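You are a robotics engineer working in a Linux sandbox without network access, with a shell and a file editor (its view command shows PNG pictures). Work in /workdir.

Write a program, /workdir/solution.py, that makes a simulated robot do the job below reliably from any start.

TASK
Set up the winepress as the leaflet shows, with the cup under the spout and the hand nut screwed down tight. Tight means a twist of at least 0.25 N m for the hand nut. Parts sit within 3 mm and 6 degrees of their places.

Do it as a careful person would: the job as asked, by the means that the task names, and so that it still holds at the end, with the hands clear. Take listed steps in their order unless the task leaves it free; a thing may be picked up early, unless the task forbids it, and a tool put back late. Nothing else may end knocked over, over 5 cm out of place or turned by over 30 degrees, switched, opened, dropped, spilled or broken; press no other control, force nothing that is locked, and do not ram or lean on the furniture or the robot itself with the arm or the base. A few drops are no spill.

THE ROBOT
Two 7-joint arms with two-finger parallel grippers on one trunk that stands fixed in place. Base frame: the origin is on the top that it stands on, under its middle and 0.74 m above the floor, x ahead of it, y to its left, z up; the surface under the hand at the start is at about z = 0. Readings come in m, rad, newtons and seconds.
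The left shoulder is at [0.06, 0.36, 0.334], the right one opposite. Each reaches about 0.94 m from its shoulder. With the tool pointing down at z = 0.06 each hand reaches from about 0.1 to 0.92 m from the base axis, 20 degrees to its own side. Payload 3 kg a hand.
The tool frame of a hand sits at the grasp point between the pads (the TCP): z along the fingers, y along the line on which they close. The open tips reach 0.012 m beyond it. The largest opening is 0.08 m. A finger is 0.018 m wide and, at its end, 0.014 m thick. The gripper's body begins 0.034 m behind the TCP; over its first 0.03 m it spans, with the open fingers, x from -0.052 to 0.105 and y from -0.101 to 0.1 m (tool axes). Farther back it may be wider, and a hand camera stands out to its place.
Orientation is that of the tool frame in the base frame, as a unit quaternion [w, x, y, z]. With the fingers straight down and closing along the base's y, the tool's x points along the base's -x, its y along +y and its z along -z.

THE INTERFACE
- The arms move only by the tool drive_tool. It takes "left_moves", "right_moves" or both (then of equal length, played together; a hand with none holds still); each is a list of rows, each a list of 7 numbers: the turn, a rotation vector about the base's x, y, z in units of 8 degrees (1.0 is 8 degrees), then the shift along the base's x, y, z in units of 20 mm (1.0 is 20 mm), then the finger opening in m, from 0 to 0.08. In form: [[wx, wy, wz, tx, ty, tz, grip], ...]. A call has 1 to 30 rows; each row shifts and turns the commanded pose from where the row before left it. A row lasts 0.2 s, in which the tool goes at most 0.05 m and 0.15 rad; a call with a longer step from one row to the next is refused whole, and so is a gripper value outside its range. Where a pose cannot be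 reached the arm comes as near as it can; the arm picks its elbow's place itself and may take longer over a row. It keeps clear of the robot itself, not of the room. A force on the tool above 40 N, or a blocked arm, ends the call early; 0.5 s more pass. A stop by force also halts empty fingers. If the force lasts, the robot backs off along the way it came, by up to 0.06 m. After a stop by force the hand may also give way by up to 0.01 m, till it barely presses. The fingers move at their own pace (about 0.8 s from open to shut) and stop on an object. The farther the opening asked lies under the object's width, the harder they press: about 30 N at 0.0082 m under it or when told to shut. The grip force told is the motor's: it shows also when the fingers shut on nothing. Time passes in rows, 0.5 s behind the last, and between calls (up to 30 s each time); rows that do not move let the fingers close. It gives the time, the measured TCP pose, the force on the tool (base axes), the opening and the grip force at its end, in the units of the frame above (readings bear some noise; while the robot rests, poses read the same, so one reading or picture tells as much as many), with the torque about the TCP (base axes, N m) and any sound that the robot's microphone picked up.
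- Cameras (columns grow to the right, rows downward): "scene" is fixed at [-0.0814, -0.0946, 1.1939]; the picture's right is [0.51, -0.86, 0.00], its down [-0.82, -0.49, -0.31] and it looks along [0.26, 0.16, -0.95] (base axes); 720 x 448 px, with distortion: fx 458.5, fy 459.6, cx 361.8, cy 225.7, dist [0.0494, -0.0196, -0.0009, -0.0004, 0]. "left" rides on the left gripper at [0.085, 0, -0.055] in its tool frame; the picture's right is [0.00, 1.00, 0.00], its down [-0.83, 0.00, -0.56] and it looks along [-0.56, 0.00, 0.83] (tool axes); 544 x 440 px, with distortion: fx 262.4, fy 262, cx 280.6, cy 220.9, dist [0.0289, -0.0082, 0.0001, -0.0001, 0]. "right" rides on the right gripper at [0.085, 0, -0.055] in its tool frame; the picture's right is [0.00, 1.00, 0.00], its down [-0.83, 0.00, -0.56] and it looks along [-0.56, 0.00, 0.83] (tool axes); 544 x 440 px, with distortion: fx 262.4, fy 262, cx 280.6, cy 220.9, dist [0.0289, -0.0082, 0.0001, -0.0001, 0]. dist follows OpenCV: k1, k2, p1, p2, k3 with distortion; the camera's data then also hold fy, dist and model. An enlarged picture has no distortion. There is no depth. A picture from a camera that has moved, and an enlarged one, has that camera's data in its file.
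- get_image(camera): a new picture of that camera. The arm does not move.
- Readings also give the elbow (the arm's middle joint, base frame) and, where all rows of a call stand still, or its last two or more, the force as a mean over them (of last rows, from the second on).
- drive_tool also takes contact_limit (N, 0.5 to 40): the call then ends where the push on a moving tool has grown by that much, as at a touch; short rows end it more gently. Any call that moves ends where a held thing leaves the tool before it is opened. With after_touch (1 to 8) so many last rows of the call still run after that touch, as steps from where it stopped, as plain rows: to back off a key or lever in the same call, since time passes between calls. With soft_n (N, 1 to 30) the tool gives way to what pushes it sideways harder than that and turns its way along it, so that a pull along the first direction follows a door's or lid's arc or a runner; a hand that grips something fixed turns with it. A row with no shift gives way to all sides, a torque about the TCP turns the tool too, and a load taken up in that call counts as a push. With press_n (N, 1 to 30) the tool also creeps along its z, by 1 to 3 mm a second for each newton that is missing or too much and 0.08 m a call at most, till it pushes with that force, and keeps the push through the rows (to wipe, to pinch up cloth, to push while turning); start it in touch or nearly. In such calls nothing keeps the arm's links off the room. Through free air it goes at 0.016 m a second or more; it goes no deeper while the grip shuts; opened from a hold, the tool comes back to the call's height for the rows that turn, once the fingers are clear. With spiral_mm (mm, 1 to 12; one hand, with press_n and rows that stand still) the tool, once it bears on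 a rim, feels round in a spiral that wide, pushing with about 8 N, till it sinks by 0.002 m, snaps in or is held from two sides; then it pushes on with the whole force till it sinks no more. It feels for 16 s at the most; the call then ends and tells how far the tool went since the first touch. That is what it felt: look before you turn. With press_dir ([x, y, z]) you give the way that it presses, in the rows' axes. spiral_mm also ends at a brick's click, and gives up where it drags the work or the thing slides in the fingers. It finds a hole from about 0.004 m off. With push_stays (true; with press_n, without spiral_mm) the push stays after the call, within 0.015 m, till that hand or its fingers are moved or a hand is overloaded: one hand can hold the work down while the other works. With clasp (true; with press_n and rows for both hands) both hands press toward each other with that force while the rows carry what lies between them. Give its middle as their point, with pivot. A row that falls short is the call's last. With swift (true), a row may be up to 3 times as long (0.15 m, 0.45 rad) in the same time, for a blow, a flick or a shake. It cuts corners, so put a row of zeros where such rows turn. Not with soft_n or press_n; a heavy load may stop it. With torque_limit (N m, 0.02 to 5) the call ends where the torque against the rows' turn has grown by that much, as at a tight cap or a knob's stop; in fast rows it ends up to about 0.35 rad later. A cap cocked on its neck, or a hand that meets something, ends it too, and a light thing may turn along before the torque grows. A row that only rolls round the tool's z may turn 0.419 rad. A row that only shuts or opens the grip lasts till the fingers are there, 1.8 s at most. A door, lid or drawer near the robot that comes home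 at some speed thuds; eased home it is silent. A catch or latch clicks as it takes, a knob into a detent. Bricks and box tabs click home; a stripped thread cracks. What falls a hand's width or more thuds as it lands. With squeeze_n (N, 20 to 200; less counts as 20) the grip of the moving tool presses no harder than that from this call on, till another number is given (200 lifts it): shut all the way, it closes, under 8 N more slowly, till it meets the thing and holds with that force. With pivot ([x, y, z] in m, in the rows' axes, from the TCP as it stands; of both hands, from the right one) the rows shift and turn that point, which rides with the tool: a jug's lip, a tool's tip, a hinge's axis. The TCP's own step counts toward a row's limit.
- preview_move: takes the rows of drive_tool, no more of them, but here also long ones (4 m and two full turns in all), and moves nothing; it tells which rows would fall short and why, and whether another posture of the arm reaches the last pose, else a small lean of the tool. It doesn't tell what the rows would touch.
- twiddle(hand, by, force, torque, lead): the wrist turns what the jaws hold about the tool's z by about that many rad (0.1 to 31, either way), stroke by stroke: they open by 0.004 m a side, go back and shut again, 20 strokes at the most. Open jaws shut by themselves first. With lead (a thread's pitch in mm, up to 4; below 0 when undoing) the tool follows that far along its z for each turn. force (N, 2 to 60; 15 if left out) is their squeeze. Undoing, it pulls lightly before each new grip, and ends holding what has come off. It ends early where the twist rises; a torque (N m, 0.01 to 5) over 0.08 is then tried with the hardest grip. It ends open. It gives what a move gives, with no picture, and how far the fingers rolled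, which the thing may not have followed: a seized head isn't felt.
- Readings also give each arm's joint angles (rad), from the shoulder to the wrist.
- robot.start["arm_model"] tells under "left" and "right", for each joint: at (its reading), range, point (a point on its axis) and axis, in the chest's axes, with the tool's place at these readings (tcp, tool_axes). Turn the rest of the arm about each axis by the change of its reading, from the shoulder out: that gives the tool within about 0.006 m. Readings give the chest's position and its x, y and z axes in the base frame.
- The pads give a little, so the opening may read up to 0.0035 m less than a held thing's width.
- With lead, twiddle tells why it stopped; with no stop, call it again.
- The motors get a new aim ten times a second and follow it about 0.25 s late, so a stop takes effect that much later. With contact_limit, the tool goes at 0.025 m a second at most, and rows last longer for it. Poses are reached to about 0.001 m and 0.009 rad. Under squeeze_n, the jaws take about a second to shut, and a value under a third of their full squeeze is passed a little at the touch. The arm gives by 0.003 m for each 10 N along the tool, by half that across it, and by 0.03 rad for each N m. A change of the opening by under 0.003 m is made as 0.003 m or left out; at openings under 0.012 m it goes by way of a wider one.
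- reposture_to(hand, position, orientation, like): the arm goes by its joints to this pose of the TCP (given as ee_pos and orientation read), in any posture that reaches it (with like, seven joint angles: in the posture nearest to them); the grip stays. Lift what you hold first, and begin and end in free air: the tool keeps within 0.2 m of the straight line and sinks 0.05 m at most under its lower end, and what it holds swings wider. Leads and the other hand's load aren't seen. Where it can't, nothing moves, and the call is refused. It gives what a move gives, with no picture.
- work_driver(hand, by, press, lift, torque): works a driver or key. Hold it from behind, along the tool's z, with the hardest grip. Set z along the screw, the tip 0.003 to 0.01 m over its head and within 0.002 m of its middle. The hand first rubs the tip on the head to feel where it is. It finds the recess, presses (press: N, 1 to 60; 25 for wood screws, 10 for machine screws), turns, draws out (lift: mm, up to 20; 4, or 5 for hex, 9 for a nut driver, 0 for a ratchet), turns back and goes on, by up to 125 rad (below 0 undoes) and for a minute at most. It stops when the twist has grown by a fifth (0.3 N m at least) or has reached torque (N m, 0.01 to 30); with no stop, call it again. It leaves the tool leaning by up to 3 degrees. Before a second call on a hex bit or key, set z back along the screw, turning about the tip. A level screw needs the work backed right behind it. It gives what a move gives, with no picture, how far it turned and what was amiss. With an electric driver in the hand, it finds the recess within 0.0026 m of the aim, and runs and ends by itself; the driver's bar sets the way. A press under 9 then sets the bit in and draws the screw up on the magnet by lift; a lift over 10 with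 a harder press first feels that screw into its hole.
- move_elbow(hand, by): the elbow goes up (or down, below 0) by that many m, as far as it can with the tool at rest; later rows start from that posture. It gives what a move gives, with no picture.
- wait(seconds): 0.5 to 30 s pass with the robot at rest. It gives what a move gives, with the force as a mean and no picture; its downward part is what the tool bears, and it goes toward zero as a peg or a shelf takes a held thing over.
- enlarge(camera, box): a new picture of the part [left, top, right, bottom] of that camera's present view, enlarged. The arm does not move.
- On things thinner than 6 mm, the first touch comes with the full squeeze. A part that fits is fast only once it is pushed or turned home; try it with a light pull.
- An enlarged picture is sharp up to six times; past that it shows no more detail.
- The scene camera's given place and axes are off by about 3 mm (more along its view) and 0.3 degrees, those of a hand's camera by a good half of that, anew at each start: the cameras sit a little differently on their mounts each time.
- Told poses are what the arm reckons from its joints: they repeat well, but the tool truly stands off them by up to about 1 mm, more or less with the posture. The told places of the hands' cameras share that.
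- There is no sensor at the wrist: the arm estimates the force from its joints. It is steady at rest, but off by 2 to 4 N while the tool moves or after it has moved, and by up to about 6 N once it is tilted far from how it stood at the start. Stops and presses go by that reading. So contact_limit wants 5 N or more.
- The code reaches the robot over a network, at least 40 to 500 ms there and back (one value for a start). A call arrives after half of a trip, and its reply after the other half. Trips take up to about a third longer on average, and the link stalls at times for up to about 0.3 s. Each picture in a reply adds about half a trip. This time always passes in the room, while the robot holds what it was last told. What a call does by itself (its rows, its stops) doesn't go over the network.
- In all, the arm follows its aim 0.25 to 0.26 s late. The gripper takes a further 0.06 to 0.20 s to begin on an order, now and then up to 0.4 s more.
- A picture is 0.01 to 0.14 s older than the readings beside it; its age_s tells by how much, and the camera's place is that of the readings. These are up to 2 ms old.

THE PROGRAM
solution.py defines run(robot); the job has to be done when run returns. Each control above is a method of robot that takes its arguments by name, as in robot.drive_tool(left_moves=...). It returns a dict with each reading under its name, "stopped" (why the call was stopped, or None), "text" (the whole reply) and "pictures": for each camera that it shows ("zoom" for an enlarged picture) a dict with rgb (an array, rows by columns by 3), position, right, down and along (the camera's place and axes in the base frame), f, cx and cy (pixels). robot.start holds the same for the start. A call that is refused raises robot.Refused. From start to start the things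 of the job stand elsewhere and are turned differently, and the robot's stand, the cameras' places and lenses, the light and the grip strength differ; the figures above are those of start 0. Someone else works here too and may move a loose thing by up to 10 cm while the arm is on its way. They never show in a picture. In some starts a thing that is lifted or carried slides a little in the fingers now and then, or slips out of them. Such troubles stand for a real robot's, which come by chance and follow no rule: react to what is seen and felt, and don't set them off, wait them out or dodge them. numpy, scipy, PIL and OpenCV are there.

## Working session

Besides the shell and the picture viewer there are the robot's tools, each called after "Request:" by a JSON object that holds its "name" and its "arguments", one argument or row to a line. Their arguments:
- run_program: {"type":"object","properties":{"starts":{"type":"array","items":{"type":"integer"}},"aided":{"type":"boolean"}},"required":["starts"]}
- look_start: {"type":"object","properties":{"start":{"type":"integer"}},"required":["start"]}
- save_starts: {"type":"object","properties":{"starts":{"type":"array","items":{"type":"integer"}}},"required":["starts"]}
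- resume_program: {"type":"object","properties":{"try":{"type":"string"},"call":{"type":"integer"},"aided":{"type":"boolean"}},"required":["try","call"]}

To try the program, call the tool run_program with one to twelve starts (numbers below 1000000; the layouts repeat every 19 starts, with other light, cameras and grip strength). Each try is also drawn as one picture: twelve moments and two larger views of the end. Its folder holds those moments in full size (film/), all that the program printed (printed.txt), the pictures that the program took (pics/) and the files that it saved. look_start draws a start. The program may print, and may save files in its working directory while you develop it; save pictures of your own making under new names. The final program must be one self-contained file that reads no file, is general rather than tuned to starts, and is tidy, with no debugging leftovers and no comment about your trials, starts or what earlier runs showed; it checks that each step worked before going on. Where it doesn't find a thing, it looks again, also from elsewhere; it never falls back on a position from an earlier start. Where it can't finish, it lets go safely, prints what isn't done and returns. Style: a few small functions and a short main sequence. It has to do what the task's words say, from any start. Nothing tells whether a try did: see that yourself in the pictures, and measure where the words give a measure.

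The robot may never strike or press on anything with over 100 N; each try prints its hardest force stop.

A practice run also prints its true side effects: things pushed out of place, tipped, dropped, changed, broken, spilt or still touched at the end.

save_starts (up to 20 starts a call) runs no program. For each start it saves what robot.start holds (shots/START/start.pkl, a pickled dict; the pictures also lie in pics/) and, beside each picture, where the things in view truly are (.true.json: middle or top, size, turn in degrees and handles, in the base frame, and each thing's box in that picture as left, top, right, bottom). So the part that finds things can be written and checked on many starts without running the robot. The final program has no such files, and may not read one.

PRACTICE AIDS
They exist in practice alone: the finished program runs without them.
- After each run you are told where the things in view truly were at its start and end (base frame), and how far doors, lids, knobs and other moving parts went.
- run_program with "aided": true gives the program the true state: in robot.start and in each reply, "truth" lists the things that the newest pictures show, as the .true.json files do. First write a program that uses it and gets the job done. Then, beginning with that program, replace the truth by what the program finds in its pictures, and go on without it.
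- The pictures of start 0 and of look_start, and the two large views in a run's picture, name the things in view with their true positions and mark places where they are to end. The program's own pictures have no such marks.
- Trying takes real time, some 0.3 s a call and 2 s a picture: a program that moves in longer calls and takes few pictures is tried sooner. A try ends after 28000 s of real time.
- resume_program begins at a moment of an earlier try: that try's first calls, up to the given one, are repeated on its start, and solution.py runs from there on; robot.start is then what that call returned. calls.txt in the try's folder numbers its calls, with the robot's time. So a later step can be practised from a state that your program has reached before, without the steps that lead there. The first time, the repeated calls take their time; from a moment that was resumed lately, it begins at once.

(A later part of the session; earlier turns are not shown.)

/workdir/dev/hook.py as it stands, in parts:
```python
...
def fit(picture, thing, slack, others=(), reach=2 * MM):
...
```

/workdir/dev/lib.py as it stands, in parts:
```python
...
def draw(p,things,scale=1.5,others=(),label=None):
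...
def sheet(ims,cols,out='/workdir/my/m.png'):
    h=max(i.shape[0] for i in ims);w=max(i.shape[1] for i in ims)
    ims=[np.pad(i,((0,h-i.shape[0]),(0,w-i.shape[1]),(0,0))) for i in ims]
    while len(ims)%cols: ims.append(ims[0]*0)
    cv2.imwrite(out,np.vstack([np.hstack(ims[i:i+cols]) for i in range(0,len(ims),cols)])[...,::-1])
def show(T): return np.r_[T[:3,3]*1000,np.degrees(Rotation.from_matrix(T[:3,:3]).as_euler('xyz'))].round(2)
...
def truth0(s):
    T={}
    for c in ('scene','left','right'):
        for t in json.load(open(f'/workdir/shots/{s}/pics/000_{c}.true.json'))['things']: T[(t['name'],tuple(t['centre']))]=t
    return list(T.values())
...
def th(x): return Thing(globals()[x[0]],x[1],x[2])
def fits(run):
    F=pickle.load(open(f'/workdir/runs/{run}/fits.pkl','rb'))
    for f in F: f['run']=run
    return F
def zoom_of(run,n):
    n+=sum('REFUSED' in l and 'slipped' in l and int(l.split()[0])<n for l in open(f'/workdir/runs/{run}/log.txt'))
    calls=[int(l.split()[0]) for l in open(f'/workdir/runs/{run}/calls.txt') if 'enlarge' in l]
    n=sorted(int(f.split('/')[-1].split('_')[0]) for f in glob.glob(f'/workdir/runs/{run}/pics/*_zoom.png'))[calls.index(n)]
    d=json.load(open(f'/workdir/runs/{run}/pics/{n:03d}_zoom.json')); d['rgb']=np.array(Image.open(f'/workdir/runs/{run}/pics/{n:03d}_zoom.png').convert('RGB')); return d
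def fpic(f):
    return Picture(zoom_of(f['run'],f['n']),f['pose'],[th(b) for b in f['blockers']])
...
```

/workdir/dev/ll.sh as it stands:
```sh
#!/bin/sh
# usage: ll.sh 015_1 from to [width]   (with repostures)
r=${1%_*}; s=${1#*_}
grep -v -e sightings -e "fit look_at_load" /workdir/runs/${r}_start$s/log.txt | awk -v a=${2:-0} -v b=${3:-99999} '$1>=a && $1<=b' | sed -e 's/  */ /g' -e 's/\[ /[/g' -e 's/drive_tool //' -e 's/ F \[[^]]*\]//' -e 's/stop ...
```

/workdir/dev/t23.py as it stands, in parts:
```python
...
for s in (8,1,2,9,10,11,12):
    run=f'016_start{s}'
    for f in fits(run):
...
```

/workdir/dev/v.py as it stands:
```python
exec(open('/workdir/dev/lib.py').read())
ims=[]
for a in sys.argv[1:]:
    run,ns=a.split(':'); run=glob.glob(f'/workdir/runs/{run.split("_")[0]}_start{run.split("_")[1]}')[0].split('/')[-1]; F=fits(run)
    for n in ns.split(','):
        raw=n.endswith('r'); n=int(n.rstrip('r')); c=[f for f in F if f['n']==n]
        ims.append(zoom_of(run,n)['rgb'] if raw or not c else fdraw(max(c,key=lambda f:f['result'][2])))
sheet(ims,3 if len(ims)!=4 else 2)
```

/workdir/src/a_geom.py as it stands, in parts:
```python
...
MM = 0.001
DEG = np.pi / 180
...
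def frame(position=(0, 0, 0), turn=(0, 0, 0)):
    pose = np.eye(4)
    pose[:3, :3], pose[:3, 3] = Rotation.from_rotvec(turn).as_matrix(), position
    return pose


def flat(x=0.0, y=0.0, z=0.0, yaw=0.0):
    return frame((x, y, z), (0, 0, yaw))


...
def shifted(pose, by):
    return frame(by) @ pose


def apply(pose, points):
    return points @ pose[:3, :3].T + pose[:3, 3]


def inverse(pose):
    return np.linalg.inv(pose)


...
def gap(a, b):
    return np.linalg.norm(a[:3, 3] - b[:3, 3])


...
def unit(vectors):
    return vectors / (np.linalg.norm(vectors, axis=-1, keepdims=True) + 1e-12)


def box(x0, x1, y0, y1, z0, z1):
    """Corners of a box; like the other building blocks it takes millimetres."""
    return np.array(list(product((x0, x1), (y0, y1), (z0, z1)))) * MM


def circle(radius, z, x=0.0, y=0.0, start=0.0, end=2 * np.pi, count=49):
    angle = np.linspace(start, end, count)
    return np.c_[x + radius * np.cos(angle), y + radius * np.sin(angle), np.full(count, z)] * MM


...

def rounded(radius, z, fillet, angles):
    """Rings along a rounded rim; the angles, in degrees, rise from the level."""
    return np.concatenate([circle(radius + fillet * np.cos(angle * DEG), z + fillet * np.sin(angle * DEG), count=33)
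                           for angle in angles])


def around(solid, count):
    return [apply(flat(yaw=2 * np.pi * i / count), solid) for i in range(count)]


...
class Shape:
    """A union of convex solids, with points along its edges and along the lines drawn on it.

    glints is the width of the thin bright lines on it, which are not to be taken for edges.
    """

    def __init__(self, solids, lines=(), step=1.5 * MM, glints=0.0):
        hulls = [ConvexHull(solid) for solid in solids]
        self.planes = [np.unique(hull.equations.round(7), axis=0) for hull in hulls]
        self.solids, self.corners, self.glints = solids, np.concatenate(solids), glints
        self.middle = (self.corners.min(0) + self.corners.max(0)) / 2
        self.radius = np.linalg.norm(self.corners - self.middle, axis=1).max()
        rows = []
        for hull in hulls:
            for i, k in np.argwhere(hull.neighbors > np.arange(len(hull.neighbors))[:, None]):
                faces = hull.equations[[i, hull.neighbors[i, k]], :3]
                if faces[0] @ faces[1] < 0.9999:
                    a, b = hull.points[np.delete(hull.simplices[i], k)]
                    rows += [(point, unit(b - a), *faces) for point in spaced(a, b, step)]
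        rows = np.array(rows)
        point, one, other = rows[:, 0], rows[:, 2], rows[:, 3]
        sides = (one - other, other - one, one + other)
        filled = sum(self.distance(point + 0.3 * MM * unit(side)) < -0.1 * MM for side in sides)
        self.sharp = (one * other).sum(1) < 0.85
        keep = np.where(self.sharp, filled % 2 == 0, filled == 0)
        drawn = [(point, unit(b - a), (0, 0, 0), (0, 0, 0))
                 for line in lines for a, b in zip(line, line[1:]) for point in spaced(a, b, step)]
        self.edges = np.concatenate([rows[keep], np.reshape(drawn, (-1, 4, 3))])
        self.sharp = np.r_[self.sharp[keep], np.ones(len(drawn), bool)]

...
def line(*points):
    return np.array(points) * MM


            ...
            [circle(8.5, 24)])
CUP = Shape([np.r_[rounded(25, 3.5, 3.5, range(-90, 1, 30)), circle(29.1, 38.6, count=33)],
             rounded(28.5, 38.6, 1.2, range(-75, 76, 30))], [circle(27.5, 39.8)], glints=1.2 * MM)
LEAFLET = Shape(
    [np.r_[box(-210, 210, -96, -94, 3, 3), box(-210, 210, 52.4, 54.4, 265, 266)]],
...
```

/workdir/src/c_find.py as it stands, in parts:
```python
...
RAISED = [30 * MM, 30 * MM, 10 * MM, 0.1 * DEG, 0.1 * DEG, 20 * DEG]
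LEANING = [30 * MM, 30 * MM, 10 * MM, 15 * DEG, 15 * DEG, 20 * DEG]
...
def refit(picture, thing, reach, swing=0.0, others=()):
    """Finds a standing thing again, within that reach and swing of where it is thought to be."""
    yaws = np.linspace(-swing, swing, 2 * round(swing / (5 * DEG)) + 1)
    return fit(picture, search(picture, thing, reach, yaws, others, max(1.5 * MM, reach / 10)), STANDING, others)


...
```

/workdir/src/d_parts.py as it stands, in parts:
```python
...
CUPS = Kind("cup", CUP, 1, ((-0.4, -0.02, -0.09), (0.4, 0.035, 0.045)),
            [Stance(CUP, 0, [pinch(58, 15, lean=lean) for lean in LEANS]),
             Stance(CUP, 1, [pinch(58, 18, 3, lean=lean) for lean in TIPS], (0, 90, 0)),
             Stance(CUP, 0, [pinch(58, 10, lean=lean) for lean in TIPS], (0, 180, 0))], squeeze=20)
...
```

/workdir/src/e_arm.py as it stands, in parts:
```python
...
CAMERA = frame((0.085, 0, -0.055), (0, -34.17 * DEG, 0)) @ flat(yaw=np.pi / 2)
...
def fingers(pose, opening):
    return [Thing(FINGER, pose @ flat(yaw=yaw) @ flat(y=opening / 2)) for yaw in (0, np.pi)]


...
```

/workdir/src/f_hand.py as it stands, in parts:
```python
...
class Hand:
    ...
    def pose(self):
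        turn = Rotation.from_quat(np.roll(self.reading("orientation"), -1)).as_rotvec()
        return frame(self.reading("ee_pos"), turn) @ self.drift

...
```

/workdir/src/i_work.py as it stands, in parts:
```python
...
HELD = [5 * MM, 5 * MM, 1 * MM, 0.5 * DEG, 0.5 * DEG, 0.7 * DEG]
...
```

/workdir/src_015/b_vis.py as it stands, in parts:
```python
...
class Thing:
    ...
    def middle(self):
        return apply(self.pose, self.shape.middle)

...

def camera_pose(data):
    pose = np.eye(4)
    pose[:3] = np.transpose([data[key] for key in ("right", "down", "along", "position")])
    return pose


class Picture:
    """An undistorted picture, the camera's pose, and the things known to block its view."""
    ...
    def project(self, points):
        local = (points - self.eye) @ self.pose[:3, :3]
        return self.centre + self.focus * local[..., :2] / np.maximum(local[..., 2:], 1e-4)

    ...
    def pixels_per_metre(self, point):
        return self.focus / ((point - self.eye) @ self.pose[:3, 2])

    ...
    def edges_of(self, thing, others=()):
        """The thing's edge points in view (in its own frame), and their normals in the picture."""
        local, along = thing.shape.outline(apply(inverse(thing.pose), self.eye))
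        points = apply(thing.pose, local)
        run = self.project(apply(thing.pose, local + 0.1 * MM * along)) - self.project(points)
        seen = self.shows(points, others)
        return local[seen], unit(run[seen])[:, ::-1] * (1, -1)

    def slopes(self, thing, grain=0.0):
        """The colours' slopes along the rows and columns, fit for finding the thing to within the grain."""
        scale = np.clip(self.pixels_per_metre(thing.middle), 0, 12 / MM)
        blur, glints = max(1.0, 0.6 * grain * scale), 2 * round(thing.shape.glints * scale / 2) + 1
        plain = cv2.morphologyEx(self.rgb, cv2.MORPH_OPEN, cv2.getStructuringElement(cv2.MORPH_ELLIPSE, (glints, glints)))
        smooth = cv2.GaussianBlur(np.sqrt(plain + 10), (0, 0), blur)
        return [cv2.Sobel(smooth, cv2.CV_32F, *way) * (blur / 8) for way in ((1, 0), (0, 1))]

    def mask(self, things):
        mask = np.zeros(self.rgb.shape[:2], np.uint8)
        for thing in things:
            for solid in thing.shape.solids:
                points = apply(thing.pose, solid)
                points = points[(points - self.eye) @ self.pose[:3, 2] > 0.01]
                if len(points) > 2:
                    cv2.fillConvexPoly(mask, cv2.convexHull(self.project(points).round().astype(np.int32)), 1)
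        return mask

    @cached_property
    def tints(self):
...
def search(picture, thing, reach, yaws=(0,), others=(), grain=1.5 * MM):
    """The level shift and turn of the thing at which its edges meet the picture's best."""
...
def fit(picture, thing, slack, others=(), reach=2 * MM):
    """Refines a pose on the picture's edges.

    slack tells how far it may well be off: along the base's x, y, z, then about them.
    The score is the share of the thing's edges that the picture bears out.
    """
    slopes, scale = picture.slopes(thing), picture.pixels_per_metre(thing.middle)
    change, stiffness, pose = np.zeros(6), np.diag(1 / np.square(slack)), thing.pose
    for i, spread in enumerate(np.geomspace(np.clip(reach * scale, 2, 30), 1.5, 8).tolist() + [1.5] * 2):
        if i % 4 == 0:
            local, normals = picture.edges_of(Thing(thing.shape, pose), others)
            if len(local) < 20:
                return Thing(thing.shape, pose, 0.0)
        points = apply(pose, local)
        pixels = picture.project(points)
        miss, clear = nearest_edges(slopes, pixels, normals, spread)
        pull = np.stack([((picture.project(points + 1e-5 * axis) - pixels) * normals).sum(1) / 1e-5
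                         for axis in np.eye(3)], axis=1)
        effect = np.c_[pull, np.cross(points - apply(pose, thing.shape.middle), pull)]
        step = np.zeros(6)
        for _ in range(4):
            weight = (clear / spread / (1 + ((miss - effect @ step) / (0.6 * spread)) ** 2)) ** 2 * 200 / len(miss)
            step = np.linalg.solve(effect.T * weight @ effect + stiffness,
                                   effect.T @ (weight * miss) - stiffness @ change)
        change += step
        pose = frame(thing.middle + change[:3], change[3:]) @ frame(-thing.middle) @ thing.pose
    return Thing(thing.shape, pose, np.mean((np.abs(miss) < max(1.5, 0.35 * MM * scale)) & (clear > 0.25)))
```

```bash
cd /workdir && export OMP_NUM_THREADS=1 OPENBLAS_NUM_THREADS=1; cat > dev/x.py <<'EOF'
exec(open('dev/lib.py').read())
for s in range(19):
    print(s,[ (t['name'][:4],np.round(np.array(t['size'])*1000,1).tolist() if 'size' in t else list(t)) for t in truth0(s) if t['name'] in('enamel cup',)], [(t['foot_top_z']) for t in truth0(s) if t['name'] in('enamel cup',)])
EOF
python dev/x.py; dev/ll.sh 016_8 62 76 250;  python dev/v.py 016_8:69r,74r 016_3:69r,74r
```

```text
0 [('enam', [58.0, 58.0, 40.0])] [[0.0, 0.04]]
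1 [('enam', [58.0, 58.0, 40.0])] [[0.0, 0.04]]
2 [('enam', [58.0, 58.0, 40.0])] [[0.0, 0.04]]
3 [('enam', [58.0, 58.0, 40.0])] [[0.0, 0.04]]
4 [('enam', [58.0, 58.0, 40.0])] [[0.0, 0.04]]
5 [('enam', [58.0, 58.0, 40.0])] [[0.0, 0.04]]
6 [('enam', [58.0, 58.0, 40.0])] [[0.0, 0.04]]
7 [('enam', [58.0, 58.0, 40.0])] [[0.0, 0.04]]
8 [('enam', [58.0, 58.0, 40.0])] [[0.0, 0.04]]
9 [('enam', [58.0, 58.0, 40.0])] [[0.0, 0.04]]
10 [('enam', [58.0, 58.0, 40.0])] [[0.0, 0.04]]
11 [('enam', [58.0, 58.0, 40.0])] [[0.0, 0.04]]
12 [('enam', [58.0, 58.0, 40.0])] [[0.0, 0.04]]
13 [('enam', [58.0, 58.0, 40.0])] [[0.0, 0.04]]
14 [('enam', [58.0, 58.0, 40.0])] [[0.0, 0.04]]
15 [('enam', [58.0, 58.0, 40.0])] [[0.0, 0.04]]
16 [('enam', [58.0, 58.0, 40.0])] [[0.0, 0.04]]
17 [('enam', [58.0, 58.0, 40.0])] [[0.0, 0.04]]
18 [('enam', [58.0, 58.0, 40.0])] [[0.0, 0.04]]
62 82.1 fit scan CUP 0.66 [648.6 -195.8 39.7 180. -0. 162.2] moved [-0.3 -1. -0. ] truth-est [-5.6 -0.2 0.2] yaw 51.0 tilt 0
62 82.1 fit scan CUP 0.68 [650.4 -195.5 36.7 180. -0. 162.4] moved [1.8 0.3 -3. ] truth-est [-7.4 -0.5 3.2] yaw 51.0 tilt 0
62 82.1 fit scan CUP 0.83 [649.2 -196.9 37.7 175.7 0. 164.3] moved [1. 0.3 -2. ] truth-est [-6.6 -0.5 2.1] yaw 51.0 tilt 0
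63 82.1 fit scan CUP 0.27 [130.2 -150.7 29.7 -161.7 90. -115.8] moved [1.3 -0.5 -0. ] truth-est [499. -59.6 -9.7] yaw 51.0 tilt 0
63 82.1 fit scan CUP 0.27 [129.9 -150.5 29. -6. 90. 40. ] moved [-0.3 0.2 -0.6] truth-est [499.3 -59.8 -9. ] yaw 51.0 tilt 0
63 82.1 fit scan CUP 0.32 [131.4 -152.4 31.3 -170.2 87.5 -125.1] moved [1.4 -1.9 0.8] truth-est [497.6 -57.7 -10.4] yaw 51.0 tilt 0
63 82.1 > do_step cup under the spout
63 82.1 > fetch cup under the spout
63 82.1 > pick left 1.92
64 89.7 . r reposture_to [195.8 -401.6 795.8 -167.8 11.6 -149.8] w80.0 q [-0.32 -0.8 0. 1.45 0.01 2.2 -0.81] 
65 93.2 . l reposture_to [664.9 211. 507.1 172.1 -1.4 95.8] w80.0 q [0.68 0.15 -0.46 1.48 -0. 1.41 -1.24] 
66 95.5 . l reposture_to [546.2 -221.4 128.6 -179.9 -45.3 14.7] w80.0 q [1.62 1.07 -0.85 1.5 -0.1 0.63 -1.63] 
67 96.5 . l reposture_to [593.7 -208.8 79.6 -179.9 -45.2 14.8] w80.0 q [1.48 1.19 -0.8 1.37 -0.09 0.58 -1.64] 
69 97.6 fit pick CUP 0.42 [640.9 -197.6 -0.1 0. -0. -174.8] moved [0.3 0.3 0. ] truth-est [2.1 1.6 0.2] yaw 51.0 tilt 0
69 97.6 fit pick CUP 1.00 [641.6 -196.5 -3.9 0. -0. -174.1] moved [0.6 1.1 -3.8] truth-est [1.4 0.5 4. ] yaw 51.0 tilt 0
70 100.8 . l [13.3 9.6 -22. ] g80 [606.5 -200.7 57.9 -179.9 -44.9 5.7] w80.0 q [1.43 1.19 -0.76 1.44 -0.14 0.38 -1.73] 
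71 103.5 . l [31.6 3.8 -31.9] g80 [638.1 -196.5 25.7 -179.8 -44.9 5.7] w80.0 q [1.33 1.31 -0.74 1.28 -0.1 0.38 -1.76] 
72 105.2 . l [0. 0. 0.] g0 [638.1 -196.6 25.8 -179.9 -44.9 5.7] w55.7 q [1.33 1.31 -0.74 1.28 -0.1 0.38 -1.76] 
73 108.6 . l [-0. -0.3 60.2] g0 [638.1 -197.5 85.6 180. -44.9 6.2] w55.7 q [1.36 1.18 -0.74 1.36 -0.13 0.42 -1.8 ] 
74 108.6 load [-18.5 -0.1 23.1 -180. 45.1 180. ] truth-est [1.7 0. 3.8] yaw 51.0 tilt 0
74 108.6 > place cup under the spout left 1.83
74 108.6 ! place no free route for the left arm
74 108.6 > recover
75 110.7 . l [0. 0. 0.] g0 [638.1 -197.5 85.6 179.9 -44.9 6.2] w55.7 q [1.36 1.18 -0.74 1.36 -0.13 0.42 -1.8 ] 
76 110.7 load [-18.6 -0.1 23.1 -180. 45.2 180. ] truth-est [1.7 -0.1 4. ] yaw 51.0 tilt 0
76 110.7 > place cup under the spout left 1.73
76 110.7 ! place no free route for the left arm
76 110.7 > recover
```

View /workdir/my/m.png

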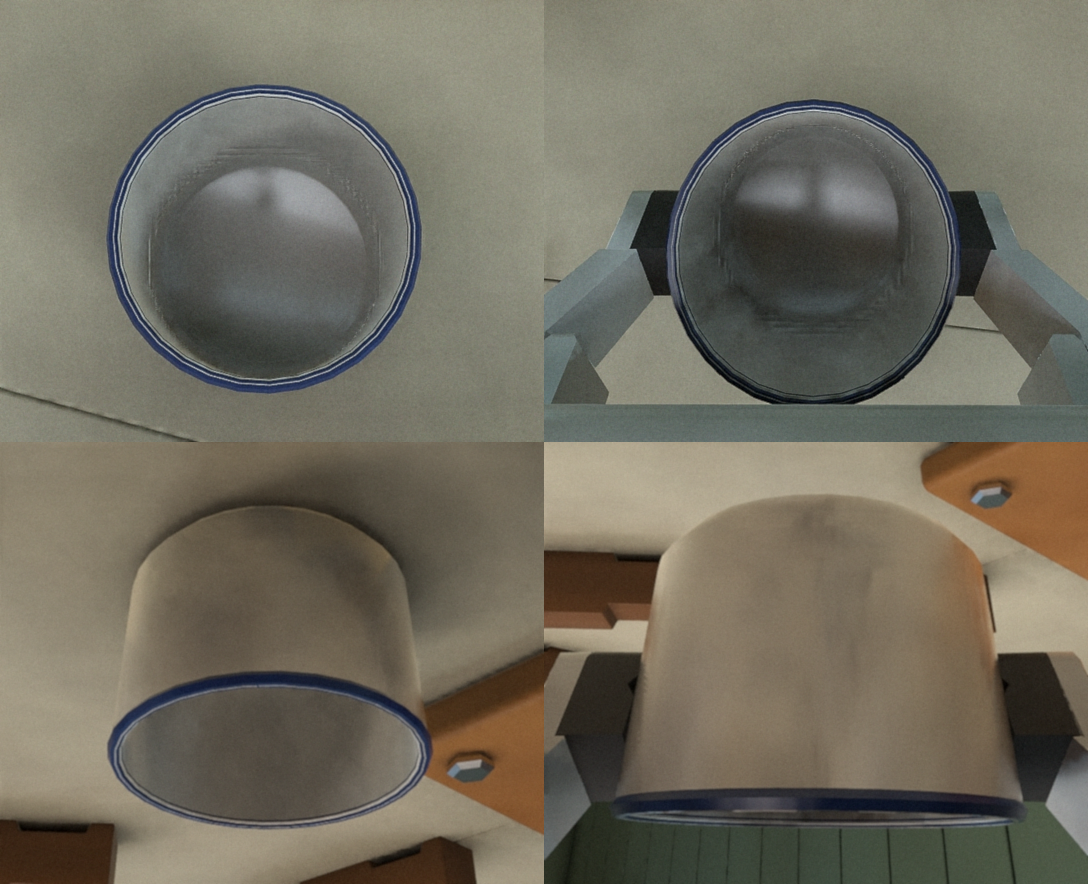

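```bash
cd /workdir && export OMP_NUM_THREADS=1 OPENBLAS_NUM_THREADS=1; cat > dev/x.py <<'EOF'
exec(open('dev/lib.py').read())
ims=[]
for s,i in ((8,0),(8,1),(3,0),(1,0)):
    run=f'016_start{s}'; d=zoom_of(run,1+i); p=Picture(d,CAMERA)
    im=cv2.resize(d['rgb'],None,fx=1.5,fy=1.5,interpolation=cv2.INTER_CUBIC)
    for t in fingers(np.eye(4),0.08):
        l,n=p.edges_of(t)
        for u,v in (p.project(apply(t.pose,l))+0.5)*1.5-0.5: cv2.circle(im,(int(u),int(v)),1,(255,0,0),-1)
    ims.append(im[300:])
sheet(ims,2)
EOF
python dev/x.py
```

```text
(no output)
```

View /workdir/my/m.png

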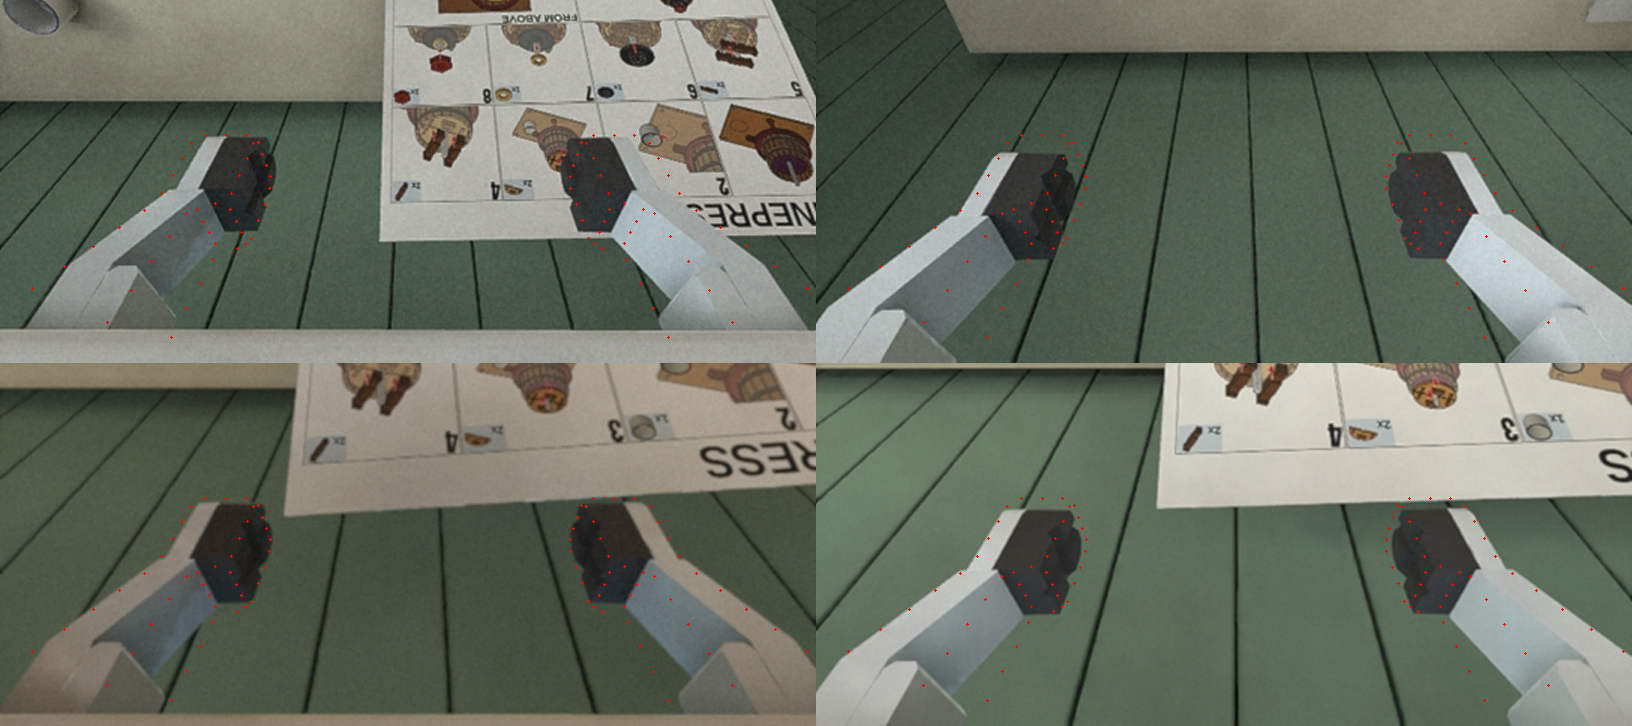

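```bash
cd /workdir && export OMP_NUM_THREADS=1 OPENBLAS_NUM_THREADS=1; cat > dev/x.py <<'EOF'
exec(open('dev/lib.py').read())
ims=[]
S=20
for run,n,m in (('016_start3',1,(0.1,0.9,0)),('016_start11',2,(0.1,0.3,-0.8))):
    d=zoom_of(run,n); p=Picture(d,CAMERA@frame(np.array(m)*MM))
    y,z=np.meshgrid(np.arange(35,70,1/S),np.arange(16,-30,-1/S))
    for sg in (1,):
        P=np.dstack([np.full(y.shape,9.),sg*y,z])*MM
        px=p.project(P).astype(np.float32); im=cv2.remap(np.sqrt(p.rgb*255),px[...,0],px[...,1],cv2.INTER_CUBIC).clip(0,255).astype(np.uint8)
        for Y in range(35,70,5):
            for Z in range(15,-30,-5):
                cv2.circle(im,((Y-35)*S,(16-Z)*S),2,(255,0,0),-1)
                if Z==15 or Y==35: cv2.putText(im,f'{Y-40},{Z}',((Y-35)*S+3,(16-Z)*S+12),0,0.45,(255,255,0),1)
        ims.append(im)
sheet(ims,2)
EOF
python dev/x.py
```

```text
(no output)
```

View /workdir/my/m.png

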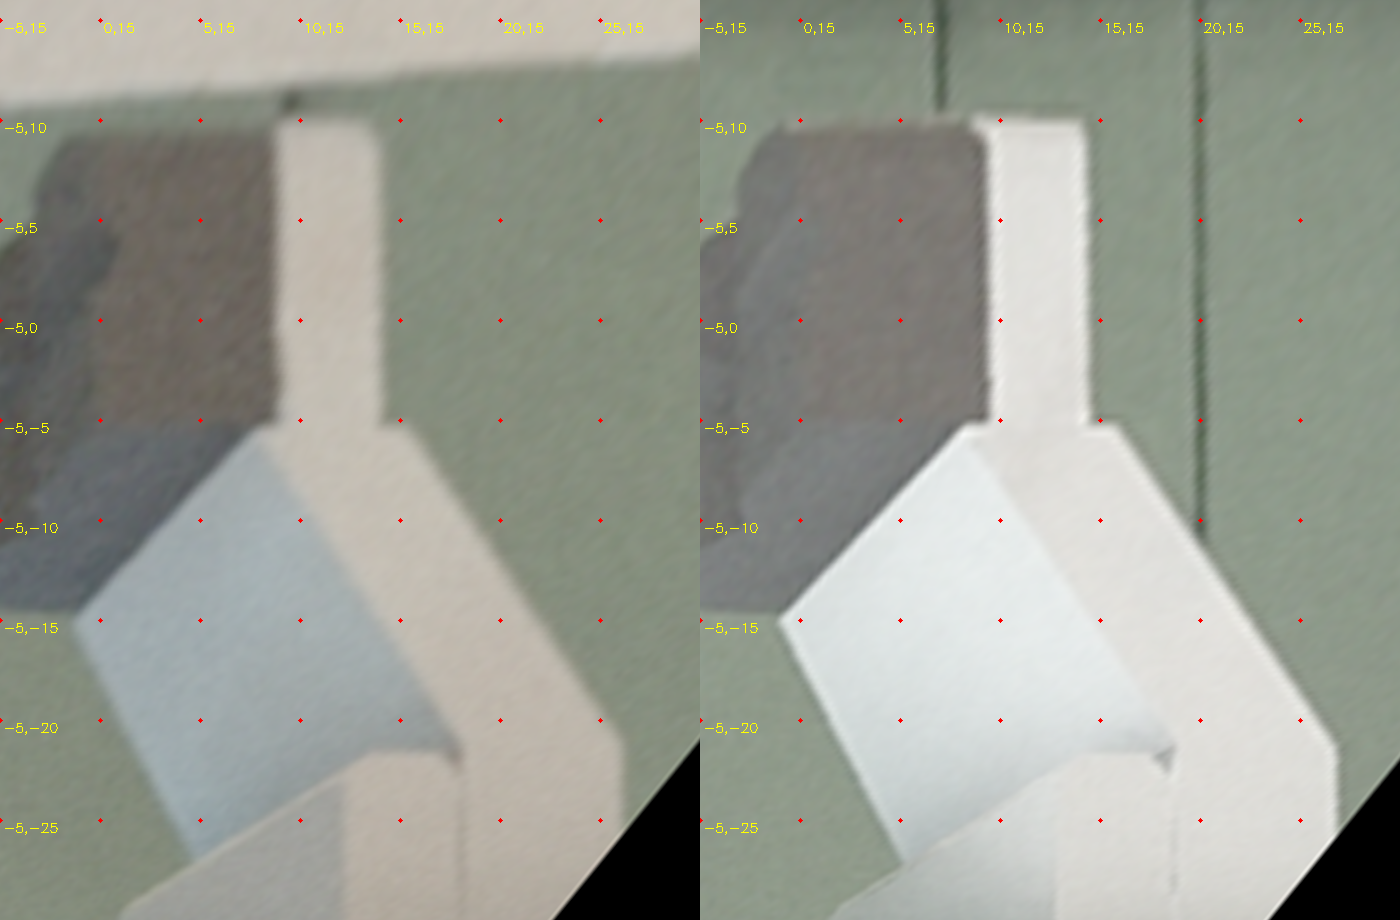

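```bash
cd /workdir && export OMP_NUM_THREADS=1 OPENBLAS_NUM_THREADS=1; cat > dev/t27.py <<'EOF'
exec(open('dev/lib.py').read())
import re
pad=box(-9,9,40,49.1,-5.1,9.5); ls=[line((9,54.3,9.5),(9,54.3,-5)),line((9,55.6,-5.2),(9,66.2,-20.8)),line((-9,47.9,-5.3),(-9,55.3,-20.4))]
JAWS=Shape([pad,pad*(1,-1,1)],ls+[l*(1,-1,1) for l in ls],step=0.7*MM)
def jaws(d):
    p=Picture(d,CAMERA)
    return max((fit(p,Thing(JAWS,frame(CAMERA[:3,:3]@np.array([0,a,z])*MM)),[9*MM]*3+[1e-4]*3,reach=3*MM) for z in(-5,0,5) for a in (-2,2)),key=lambda t:t.score)
if __name__=='__main__':
  D=[];ims=[]
  for run in [r.split('/')[-1] for r in sorted(glob.glob('runs/016_start*')+glob.glob('runs/015_start[04-7]'))]:
    l=[x for x in open(f'runs/{run}/log.txt') if ' press [' in x and 'wall' not in x][0]
    M=[np.array(x.split(),float) for x in re.findall(r'\[([^\]]*)\]',l)][1:]
    for i in (0,1):
        d=zoom_of(run,1+i); t=jaws(d); m=CAMERA[:3,:3].T@-t.pose[:3,3]*1000
        c=inverse(frame(M[i][:3]*MM,M[i][3:]*DEG)); at=apply(inverse(CAMERA),JAWS.middle); eq=-(apply(c,at)-at)*1000
        D.append(m-eq); print(run,i,'%.2f'%t.score,m.round(1),eq.round(1),(m-eq).round(1))
        if len(ims)<4: ims.append(draw(Picture(d,CAMERA),[t],1.5)[330:])
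  print(np.mean(D,0),np.std(D,0)); sheet(ims,2)
EOF
python dev/t27.py
```

```text
015_start0 0 0.74 [-0.3 -0.7 -1.1] [ 0.  -1.   0.6] [-0.3  0.3 -1.7]
015_start0 1 0.77 [ 0.1 -0.2  0.7] [0.2 0.2 0.5] [-0.1 -0.3  0.1]
015_start4 0 0.70 [ 0.7 -1.6  0.8] [ 0.3 -1.7  1. ] [ 0.4  0.1 -0.2]
015_start4 1 0.73 [ 1.3 -0.3  0.7] [ 1.  -0.2  1.3] [ 0.3 -0.1 -0.6]
015_start5 0 0.77 [ 0.5 -1.   1.4] [ 0.5 -1.1  1.2] [-0.1  0.1  0.3]
015_start5 1 0.71 [-1.   0.7 -2.9] [-0.9  0.8 -2. ] [-0.2 -0.2 -0.9]
015_start6 0 0.78 [ 0.4 -1.  -3.6] [-0.2 -1.2 -2.5] [ 0.6  0.2 -1.1]
015_start6 1 0.72 [-1.3  0.5 -0. ] [-1.1  0.7 -0.2] [-0.2 -0.2  0.1]
015_start7 0 0.73 [ 2.1  1.8 -1.5] [ 2.3  1.5 -0.8] [-0.2  0.3 -0.7]
015_start7 1 0.81 [0.6 1.9 0.7] [0.3 2.9 1.2] [ 0.3 -1.  -0.5]
016_start1 0 0.75 [-0.1  0.2  2.8] [-0.2  0.3  2.5] [ 0.1 -0.1  0.4]
016_start1 1 0.77 [ 0.1 -1.  -2.2] [-0.4 -1.3 -1.5] [ 0.5  0.3 -0.7]
016_start10 0 0.78 [-1.4 -1.4  0.1] [-1.7 -1.7 -0.4] [0.3 0.3 0.5]
016_start10 1 0.80 [-1.7 -0.9  2.3] [-1.8 -1.   2.7] [ 0.1  0.1 -0.4]
016_start11 0 0.69 [-0.5  1.  -2.4] [-0.4  1.4 -0.9] [-0.1 -0.4 -1.5]
016_start11 1 0.72 [-0.   0.4 -0.8] [ 0.2  0.1 -0.7] [-0.2  0.3 -0.1]
016_start12 0 0.81 [-0.1 -0.7  1.6] [-0.1 -0.5  2.8] [ 0.  -0.2 -1.1]
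016_start12 1 0.82 [-0.4  0.7 -2.4] [-0.9  0.6 -1.8] [ 0.5  0.1 -0.6]
016_start13 0 0.75 [ 2.2 -1.7 -1.3] [ 2.3 -1.5 -0.8] [-0.1 -0.2 -0.5]
016_start13 1 0.78 [ 2.   0.1 -0.8] [ 1.6 -0.5  0.2] [ 0.3  0.6 -1. ]
016_start2 0 0.68 [-1.  -1.7  1.6] [-1.4 -1.9  2.1] [ 0.4  0.1 -0.4]
016_start2 1 0.65 [ 0.6  1.3 -2.1] [ 0.1  1.3 -1.5] [ 0.5  0.  -0.6]
016_start3 0 0.69 [-0.2  0.6 -1.2] [ 0.2  0.9 -0. ] [-0.3 -0.3 -1.2]
016_start3 1 0.76 [ 1.4  1.7 -1. ] [ 1.5  1.3 -0.9] [-0.1  0.4 -0.2]
016_start6 0 0.78 [ 0.4 -1.  -3.6] [-0.2 -1.3 -2.5] [ 0.6  0.3 -1.1]
016_start6 1 0.72 [-1.3  0.5 -0.1] [-1.   0.7 -0.2] [-0.3 -0.2  0.1]
016_start8 0 0.68 [ 0.8 -0.1 -6.5] [ 0.4  0.2 -4.9] [ 0.4 -0.3 -1.5]
016_start8 1 0.70 [ 1.1 -1.1  3.8] [ 0.8 -1.   4.2] [ 0.3 -0.  -0.4]
016_start9 0 0.82 [-2.9 -2.7  0.6] [-2.6 -2.6  1.7] [-0.3 -0.1 -1.1]
016_start9 1 0.77 [0.5 1.  0.8] [0.3 1.1 0.6] [ 0.2 -0.1  0.2]
[ 0.105  -0.0126 -0.5475] [0.2905 0.3045 0.5874]
```

```bash
cd /workdir && export OMP_NUM_THREADS=1 OPENBLAS_NUM_THREADS=1; python - <<'EOF'
p='src/a_geom.py'; s=open(p).read()
s=s.replace('''    glints is the width of the thin bright lines on it, which are not to be taken for edges.
''','''    rim is the width of the blue band along its upper edge, if it has one.
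''').replace('step=1.5 * MM, glints=0.0','step=1.5 * MM, rim=0.0').replace('self.solids, self.corners, self.glints = solids, np.concatenate(solids), glints','self.solids, self.corners, self.rim = solids, np.concatenate(solids), rim')
a=s.index('CUP = Shape'); b=s.index('LEAFLET = Shape')
s=s[:a]+'''CUP = Shape([np.concatenate([circle(*ring, count=33) for ring in ((25, 0), (26.8, 0.5), (28, 1.8), (28.5, 3.5), (28.7, 38.8))])],
            rim=2.4 * MM)
'''+s[b:]
a=s.index('def rounded'); b=s.index('def around')
s=s[:a]+s[b:]
open(p,'w').write(s)
p='src/b_vis.py'; s=open(p).read()
a=s.index('    def slopes'); b=s.index('    def mask')
s=s[:a]+'''    def slopes(self, thing, grain=0.0):
        """The colours' slopes along the rows and columns, fit for finding the thing to within the grain.

        A blue rim is made to count as one edge, along its middle.
        """
        scale = np.clip(self.pixels_per_metre(thing.middle), 0, 12 / MM)
        blur, rim = max(1.0, 0.6 * grain * scale), thing.shape.rim * scale
        colours = np.sqrt(self.rgb + 10)
        if not rim:
            return gradient(colours, blur)
        blue = cv2.GaussianBlur(colours[..., 2] - colours[..., 0], (0, 0), max(0.5, rim / 8))
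        band = cv2.morphologyEx(blue, cv2.MORPH_TOPHAT, np.ones((2 * int(rim) + 3,) * 2))
        blur = max(blur, rim / 3)
        bends = gradient(np.dstack(gradient(band, blur)), blur, 0)
        crest = bends[0][..., :1] + bends[1][..., 1:] < 0
        beside = cv2.dilate(cv2.GaussianBlur(band, (0, 0), blur), np.ones((2 * int(2 * blur) + 1,) * 2))[..., None] < 0.3
        return [np.dstack([12 * bend * crest, slope * beside]) for bend, slope in zip(bends, gradient(colours, blur))]

'''+s[b:]
s=s.replace('''def camera_pose(data):''','''def gradient(image, blur, smooth=1):
    """Slopes along the rows and columns, per length of the blur."""
    image = cv2.GaussianBlur(image, (0, 0), blur) if smooth else image
    return [cv2.Sobel(image, cv2.CV_32F, *way) * (blur / 8) for way in ((1, 0), (0, 1))]


def camera_pose(data):''')
s=s.replace('''    for i, spread in enumerate(np.geomspace(np.clip(reach * scale, 2, 30), 1.5, 8).tolist() + [1.5] * 2):''','''    fine = max(1.5, thing.shape.rim * scale / 2)
    for i, spread in enumerate(np.geomspace(np.clip(reach * scale, 2, 30), fine, 8).tolist() + [fine] * 2):''')
s=s.replace('max(1.5, 0.35 * MM * scale))','max(fine, 0.35 * MM * scale))')
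open(p,'w').write(s)
EOF
cat > dev/t26.py <<'EOF'
exec(open('dev/lib.py').read())
runs=[r.split('/')[-1] for r in sorted(glob.glob('runs/01[56]_start*'))]
R={}
for run in runs:
    for f in fits(run):
        if f['result'][0]=='CUP' and f['who'] in sys.argv[1:]:
            t=[x for x in f['truth'] if x['name']=='enamel cup']
            if f['who']=='look_at_load': R.setdefault((run,f['n']),f)
            elif t and t[0]['tilt']<1 and np.linalg.norm(apply(f['result'][1],CUP.middle)-t[0]['centre'])<0.03: f['tr']=t[0]; R.setdefault((run,f['n']),f)
R=list(R.values()); rng=np.random.default_rng(0); seen=set(); ims=[]
for f in R:
    f['p']=fpic(f); f['o']=[th(o) for o in f['others']]
    if f['who']=='look_at_load':
        T=f['thing'][1]; rs=[fit(f['p'],search(f['p'],Thing(CUP,shifted(T,rng.uniform(-1,1,3)*(2,2,0)*MM)),4*MM,others=f['o'],grain=0.8*MM),HELD,f['o']) for _ in range(2)]
        print(f['run'][:3],f['run'][9:],f['n'],'old %.2f'%f['result'][2],show(f['result'][1]).round(1)[[0,1,2,5]],'new %.2f'%rs[0].score,show(rs[0].pose).round(1)[[0,1,2,5]],'%.1f'%(gap(rs[0].pose,rs[1].pose)*1000)) if (f['run'],f['n']//12) not in seen else 0
        seen.add((f['run'],f['n']//12)); continue
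    f['T']=flat(*f['tr']['centre'][:2],f['tr']['foot_top_z'][0])
    v=f['p'].eye-f['T'][:3,3]
    if (k:=(f['run'],f['who'],int(np.linalg.norm(v)*100))) in seen: continue
    seen.add(k)
    rs=[refit(f['p'],Thing(CUP,shifted(f['T'],rng.uniform(-1,1,3)*(8,8,0)*MM)),0.018,0,f['o']) for _ in range(3)]
    e=np.array([(r.pose-f['T'])[:2,3]*1000 for r in rs]); fr=fit(f['p'],rs[0],RAISED,f['o'])
    st=CUPS.stances[1]; side=fit(f['p'],search(f['p'],Thing(CUP,flat(*f['T'][:2,3])@st.pose),0.02,st.yaws,f['o'],2.5*MM),LEANING,f['o'],5*MM)
    print(f['run'][:3],f['run'][9:],f['n'],f['who'][:4],'el%.0f'%np.degrees(np.arcsin(unit(v)[2])),f"{np.mean([r.score for r in rs]):.2f} e{e.mean(0).round(1)} sd{np.ptp(e,axis=0).max():.1f} free {fr.score:.2f} dz{(fr.pose-f['T'])[2,3]*1000:.1f} side {side.score:.2f}")
EOF
python dev/t26.py scan pick check_seat | awk 'NR%2==0'; python dev/t26.py look_at_load | awk 'NR%2==0'
```

```text
Traceback (most recent call last):
  File "/workdir/dev/t26.py", line 21, in <module>
    rs=[refit(f['p'],Thing(CUP,shifted(f['T'],rng.uniform(-1,1,3)*(8,8,0)*MM)),0.018,0,f['o']) for _ in range(3)]
        ~~~~~^^^^^^^^^^^^^^^^^^^^^^^^^^^^^^^^^^^^^^^^^^^^^^^^^^^^^^^^^^^^^^^^^^^^^^^^^^^^^^^^^
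  File "/workdir/src/c_find.py", line 69, in refit
    return fit(picture, search(picture, thing, reach, yaws, others, max(1.5 * MM, reach / 10)), STANDING, others)
                        ~~~~~~^^^^^^^^^^^^^^^^^^^^^^^^^^^^^^^^^^^^^^^^^^^^^^^^^^^^^^^^^^^^^^^^
  File "/workdir/src/b_vis.py", line 141, in search
    slopes = picture.slopes(thing, grain)
  File "/workdir/src/b_vis.py", line 97, in slopes
    bends = gradient(np.dstack(gradient(band, blur)), blur, 0)
  File "/workdir/src/b_vis.py", line 32, in gradient
    return [cv2.Sobel(image, cv2.CV_32F, *way) * (blur / 8) for way in ((1, 0), (0, 1))]
            ~~~~~~~~~^^^^^^^^^^^^^^^^^^^^^^^^^
cv2.error: OpenCV(4.12.0) /io/opencv/modules/imgproc/src/filter.simd.hpp:3096: error: (-213:The function/feature is not implemented) Unsupported combination of buffer format (=14), and destination format (=13) in function 'getLinearColumnFilter'

Traceback (most recent call last):
  File "/workdir/dev/t26.py", line 14, in <module>
    T=f['thing'][1]; rs=[fit(f['p'],search(f['p'],Thing(CUP,shifted(T,rng.uniform(-1,1,3)*(2,2,0)*MM)),4*MM,others=f['o'],grain=0.8*MM),HELD,f['o']) for _ in range(2)]
                                    ~~~~~~^^^^^^^^^^^^^^^^^^^^^^^^^^^^^^^^^^^^^^^^^^^^^^^^^^^^^^^^^^^^^^^^^^^^^^^^^^^^^^^^^^^^^^^^^^^^^
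  File "/workdir/src/b_vis.py", line 141, in search
    slopes = picture.slopes(thing, grain)
  File "/workdir/src/b_vis.py", line 97, in slopes
    bends = gradient(np.dstack(gradient(band, blur)), blur, 0)
  File "/workdir/src/b_vis.py", line 32, in gradient
    return [cv2.Sobel(image, cv2.CV_32F, *way) * (blur / 8) for way in ((1, 0), (0, 1))]
            ~~~~~~~~~^^^^^^^^^^^^^^^^^^^^^^^^^
cv2.error: OpenCV(4.12.0) /io/opencv/modules/imgproc/src/filter.simd.hpp:3096: error: (-213:The function/feature is not implemented) Unsupported combination of buffer format (=14), and destination format (=13) in function 'getLinearColumnFilter'
```

```bash
cd /workdir && export OMP_NUM_THREADS=1 OPENBLAS_NUM_THREADS=1; python - <<'EOF'
p='src/b_vis.py'; s=open(p).read()
s=s.replace('''def gradient(image, blur, smooth=1):
    """Slopes along the rows and columns, per length of the blur."""
    image = cv2.GaussianBlur(image, (0, 0), blur) if smooth else image
    return [cv2.Sobel(image, cv2.CV_32F, *way) * (blur / 8) for way in ((1, 0), (0, 1))]
''','''def gradient(image, blur):
    """Slopes along the rows and columns, per length of the blur."""
    smooth = cv2.GaussianBlur(image, (0, 0), blur)
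    return [cv2.Sobel(smooth, cv2.CV_32F, *way, scale=blur / 8) for way in ((1, 0), (0, 1))]
''')
a=s.index('        blur = max(blur, rim / 3)'); b=s.index('    def mask')
s=s[:a]+'''        blur = 0.7 * max(blur, rim / 3)
        bends = gradient(np.dstack(gradient(band, blur)), blur)
        crest = bends[0][..., :1] + bends[1][..., 1:] < 0
        beside = cv2.dilate(cv2.GaussianBlur(band, (0, 0), blur), np.ones((2 * int(3 * blur) + 1,) * 2))[..., None] < 0.4
        return [np.dstack([24 * bend * crest, slope * beside]) for bend, slope in zip(bends, gradient(colours, blur))]

'''+s[b:]
open(p,'w').write(s)
EOF
python dev/t26.py scan pick check_seat | awk 'NR%2==0'; python dev/t26.py look_at_load | awk 'NR%2==0'
```

```text
015 0 58 pick el39 0.98 e[-2.1  2.9] sd0.0 free 0.97 dz1.4 side 0.68
015 1 74 scan el72 0.96 e[ 0.2 -0.2] sd0.0 free 0.95 dz-2.6 side 0.56
015 1 102 chec el79 1.00 e[-0.1 -1.7] sd0.0 free 1.00 dz0.6 side 0.59
015 2 67 scan el82 0.93 e[ 0.5 -0.7] sd0.0 free 0.92 dz-1.6 side 0.53
015 2 96 chec el80 1.00 e[1.  0.5] sd0.0 free 1.00 dz0.1 side 0.68
015 3 59 pick el39 0.95 e[-0.8  0.6] sd0.0 free 0.96 dz1.0 side 0.47
015 3 81 pick el79 1.00 e[ 0.9 -1.3] sd0.1 free 1.00 dz-0.4 side 0.57
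015 4 53 scan el58 0.95 e[ 2.1 -0.2] sd0.0 free 0.96 dz-1.9 side 0.77
015 4 83 chec el81 1.00 e[0.1 1.3] sd0.0 free 1.00 dz-0.2 side 0.60
015 5 65 pick el39 0.97 e[-1.9  0.8] sd0.0 free 0.96 dz0.5 side 0.53
015 6 56 scan el60 0.96 e[-1.2  0.1] sd0.0 free 0.96 dz-3.5 side 0.85
015 6 90 chec el81 1.00 e[0.7 0.8] sd0.0 free 0.99 dz-0.8 side 0.54
015 7 68 scan el76 0.96 e[-1.1 -0.5] sd0.0 free 0.97 dz-2.8 side 0.57
015 7 99 chec el80 1.00 e[-0.3  2.2] sd0.0 free 1.00 dz-0.5 side 0.63
016 1 86 pick el80 1.00 e[-0.8 -1. ] sd0.0 free 1.00 dz1.1 side 0.57
016 10 51 scan el43 0.98 e[-2.5 -2.9] sd0.0 free 0.98 dz-3.6 side 0.86
016 10 78 pick el81 1.00 e[-0.4 -0.9] sd0.0 free 1.00 dz1.1 side 0.52
016 10 100 scan el86 1.00 e[-0.4 -1.1] sd0.0 free 1.00 dz0.1 side 0.53
016 10 124 chec el37 0.90 e[0.1 1.1] sd0.1 free 0.91 dz0.9 side 0.68
016 11 69 pick el80 1.00 e[0.  0.5] sd0.0 free 1.00 dz0.5 side 0.59
016 12 57 scan el47 0.96 e[ 2.7 -1.2] sd0.0 free 0.93 dz-5.0 side 0.83
016 12 85 chec el80 1.00 e[ 1.3 -0.8] sd0.0 free 1.00 dz-0.5 side 0.56
016 13 62 scan el62 0.95 e[1.  0.1] sd0.0 free 0.95 dz-2.8 side 0.74
016 13 105 chec el42 0.93 e[-1.8  0.7] sd0.0 free 0.94 dz0.6 side 0.61
016 2 67 pick el79 1.00 e[-0.6 -1.2] sd0.0 free 1.00 dz0.5 side 0.55
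016 3 60 scan el75 0.95 e[0.3 0.3] sd0.0 free 0.95 dz-3.0 side 0.52
016 3 93 chec el39 0.92 e[0.3 2.1] sd0.0 free 0.92 dz1.2 side 0.46
016 6 71 pick el37 0.96 e[-0.4 -0.9] sd0.0 free 0.95 dz0.4 side 0.62
016 6 100 pick el81 1.00 e[1.1 0.9] sd0.0 free 1.00 dz-0.9 side 0.43
016 8 60 scan el59 0.96 e[ 3.  -0.1] sd0.0 free 0.96 dz-1.4 side 0.86
016 9 59 scan el49 0.97 e[ 2.5 -0.3] sd0.1 free 0.96 dz-3.7 side 0.84
016 9 97 chec el39 0.94 e[0.4 1.5] sd0.0 free 0.93 dz0.4 side 0.51
016 9 131 pick el81 1.00 e[-0.5 -0.2] sd0.0 free 1.00 dz0.5 side 0.74
015 0 73 old 0.85 [ 11.6  26.4  -0.  155.2] new 0.91 [ 13.1  26.5   0.2 153. ] 0.2
015 2 77 old 0.99 [ -18.4   24.     0.1 -135.1] new 1.00 [ -18.1   24.     0.1 -135.2] 0.0
015 3 65 old 0.20 [ 14.1  28.3  -0.2 155. ] new 0.35 [ 13.2  27.6   0.  155.3] 0.1
015 3 96 old 0.96 [ -17.6   25.3   -0.3 -135.4] new 0.98 [ -17.7   25.5   -0.5 -135.4] 0.0
015 4 73 old 0.79 [ -18.8   23.1    0.2 -134.5] new 1.00 [ -18.4   23.2    0.2 -134.6] 0.0
015 5 76 old 0.83 [ 10.5  27.6  -0.1 154.7] new 0.91 [ 11.   27.5  -0.2 153.5] 0.0
015 6 73 old 0.95 [ -18.6   23.     0.1 -135. ] new 1.00 [ -18.6   23.1   -0.  -135.1] 0.0
015 7 85 old 0.98 [ -19.2   23.8   -0.2 -134.9] new 1.00 [ -18.9   23.7   -0.4 -135. ] 0.0
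016 1 97 old 1.00 [ -18.5   22.5    0.3 -134.9] new 1.00 [ -18.3   22.8    0.2 -135.2] 0.0
016 10 87 old 1.00 [ 7.9 -5.3  0.1 43.1] new 0.84 [13.1 -7.2  0.4 43.8] 0.0
016 11 74 old 0.95 [ -18.4   23.4   -0.4 -134.9] new 1.00 [ -18.    23.4   -0.3 -135.3] 0.0
016 12 68 old 0.99 [ -18.5   23.2   -0.1 -135. ] new 1.00 [ -18.1   23.3   -0.  -135.3] 0.0
016 13 75 old 0.52 [  9.2  29.4  -0.5 154.7] new 0.98 [ 11.3  25.9   0.2 153.8] 0.0
016 13 98 old 0.83 [ 11.6  24.9   0.2 158. ] new 0.77 [ 13.2  23.1   1.  159. ] 0.0
016 3 74 old 0.54 [ 10.2  29.5   0.1 155. ] new 0.77 [ 10.9  28.9  -0.5 154.4] 0.2
016 6 76 old 0.65 [  9.5  30.7  -0.  154.8] new 0.70 [  9.2  30.6   0.  154.9] 0.0
016 6 107 old 0.92 [ -18.6   24.     0.2 -134.9] new 1.00 [ -18.6   24.2    0.1 -135.1] 0.0
016 6 120 old 0.94 [ -18.3   24.2   -0.  -135.5] new 0.99 [ -18.1   24.2   -0.1 -135.6] 0.0
016 8 84 old 0.92 [ -18.7   23.     0.1 -134.7] new 1.00 [ -18.6   23.4    0.1 -134.9] 0.0
016 9 80 old 0.55 [  9.9  29.5  -0.  153.8] new 0.91 [ 11.4  25.1  -0.4 155. ] 0.1
016 9 109 old 0.80 [ -15.2   24.4   -0.4 -134.8] new 1.00 [ -14.9   24.7   -0.5 -135. ] 0.0
016 9 136 old 0.97 [ -18.5   23.7    0.2 -135. ] new 1.00 [ -18.3   23.8    0.4 -135.2] 0.0
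```

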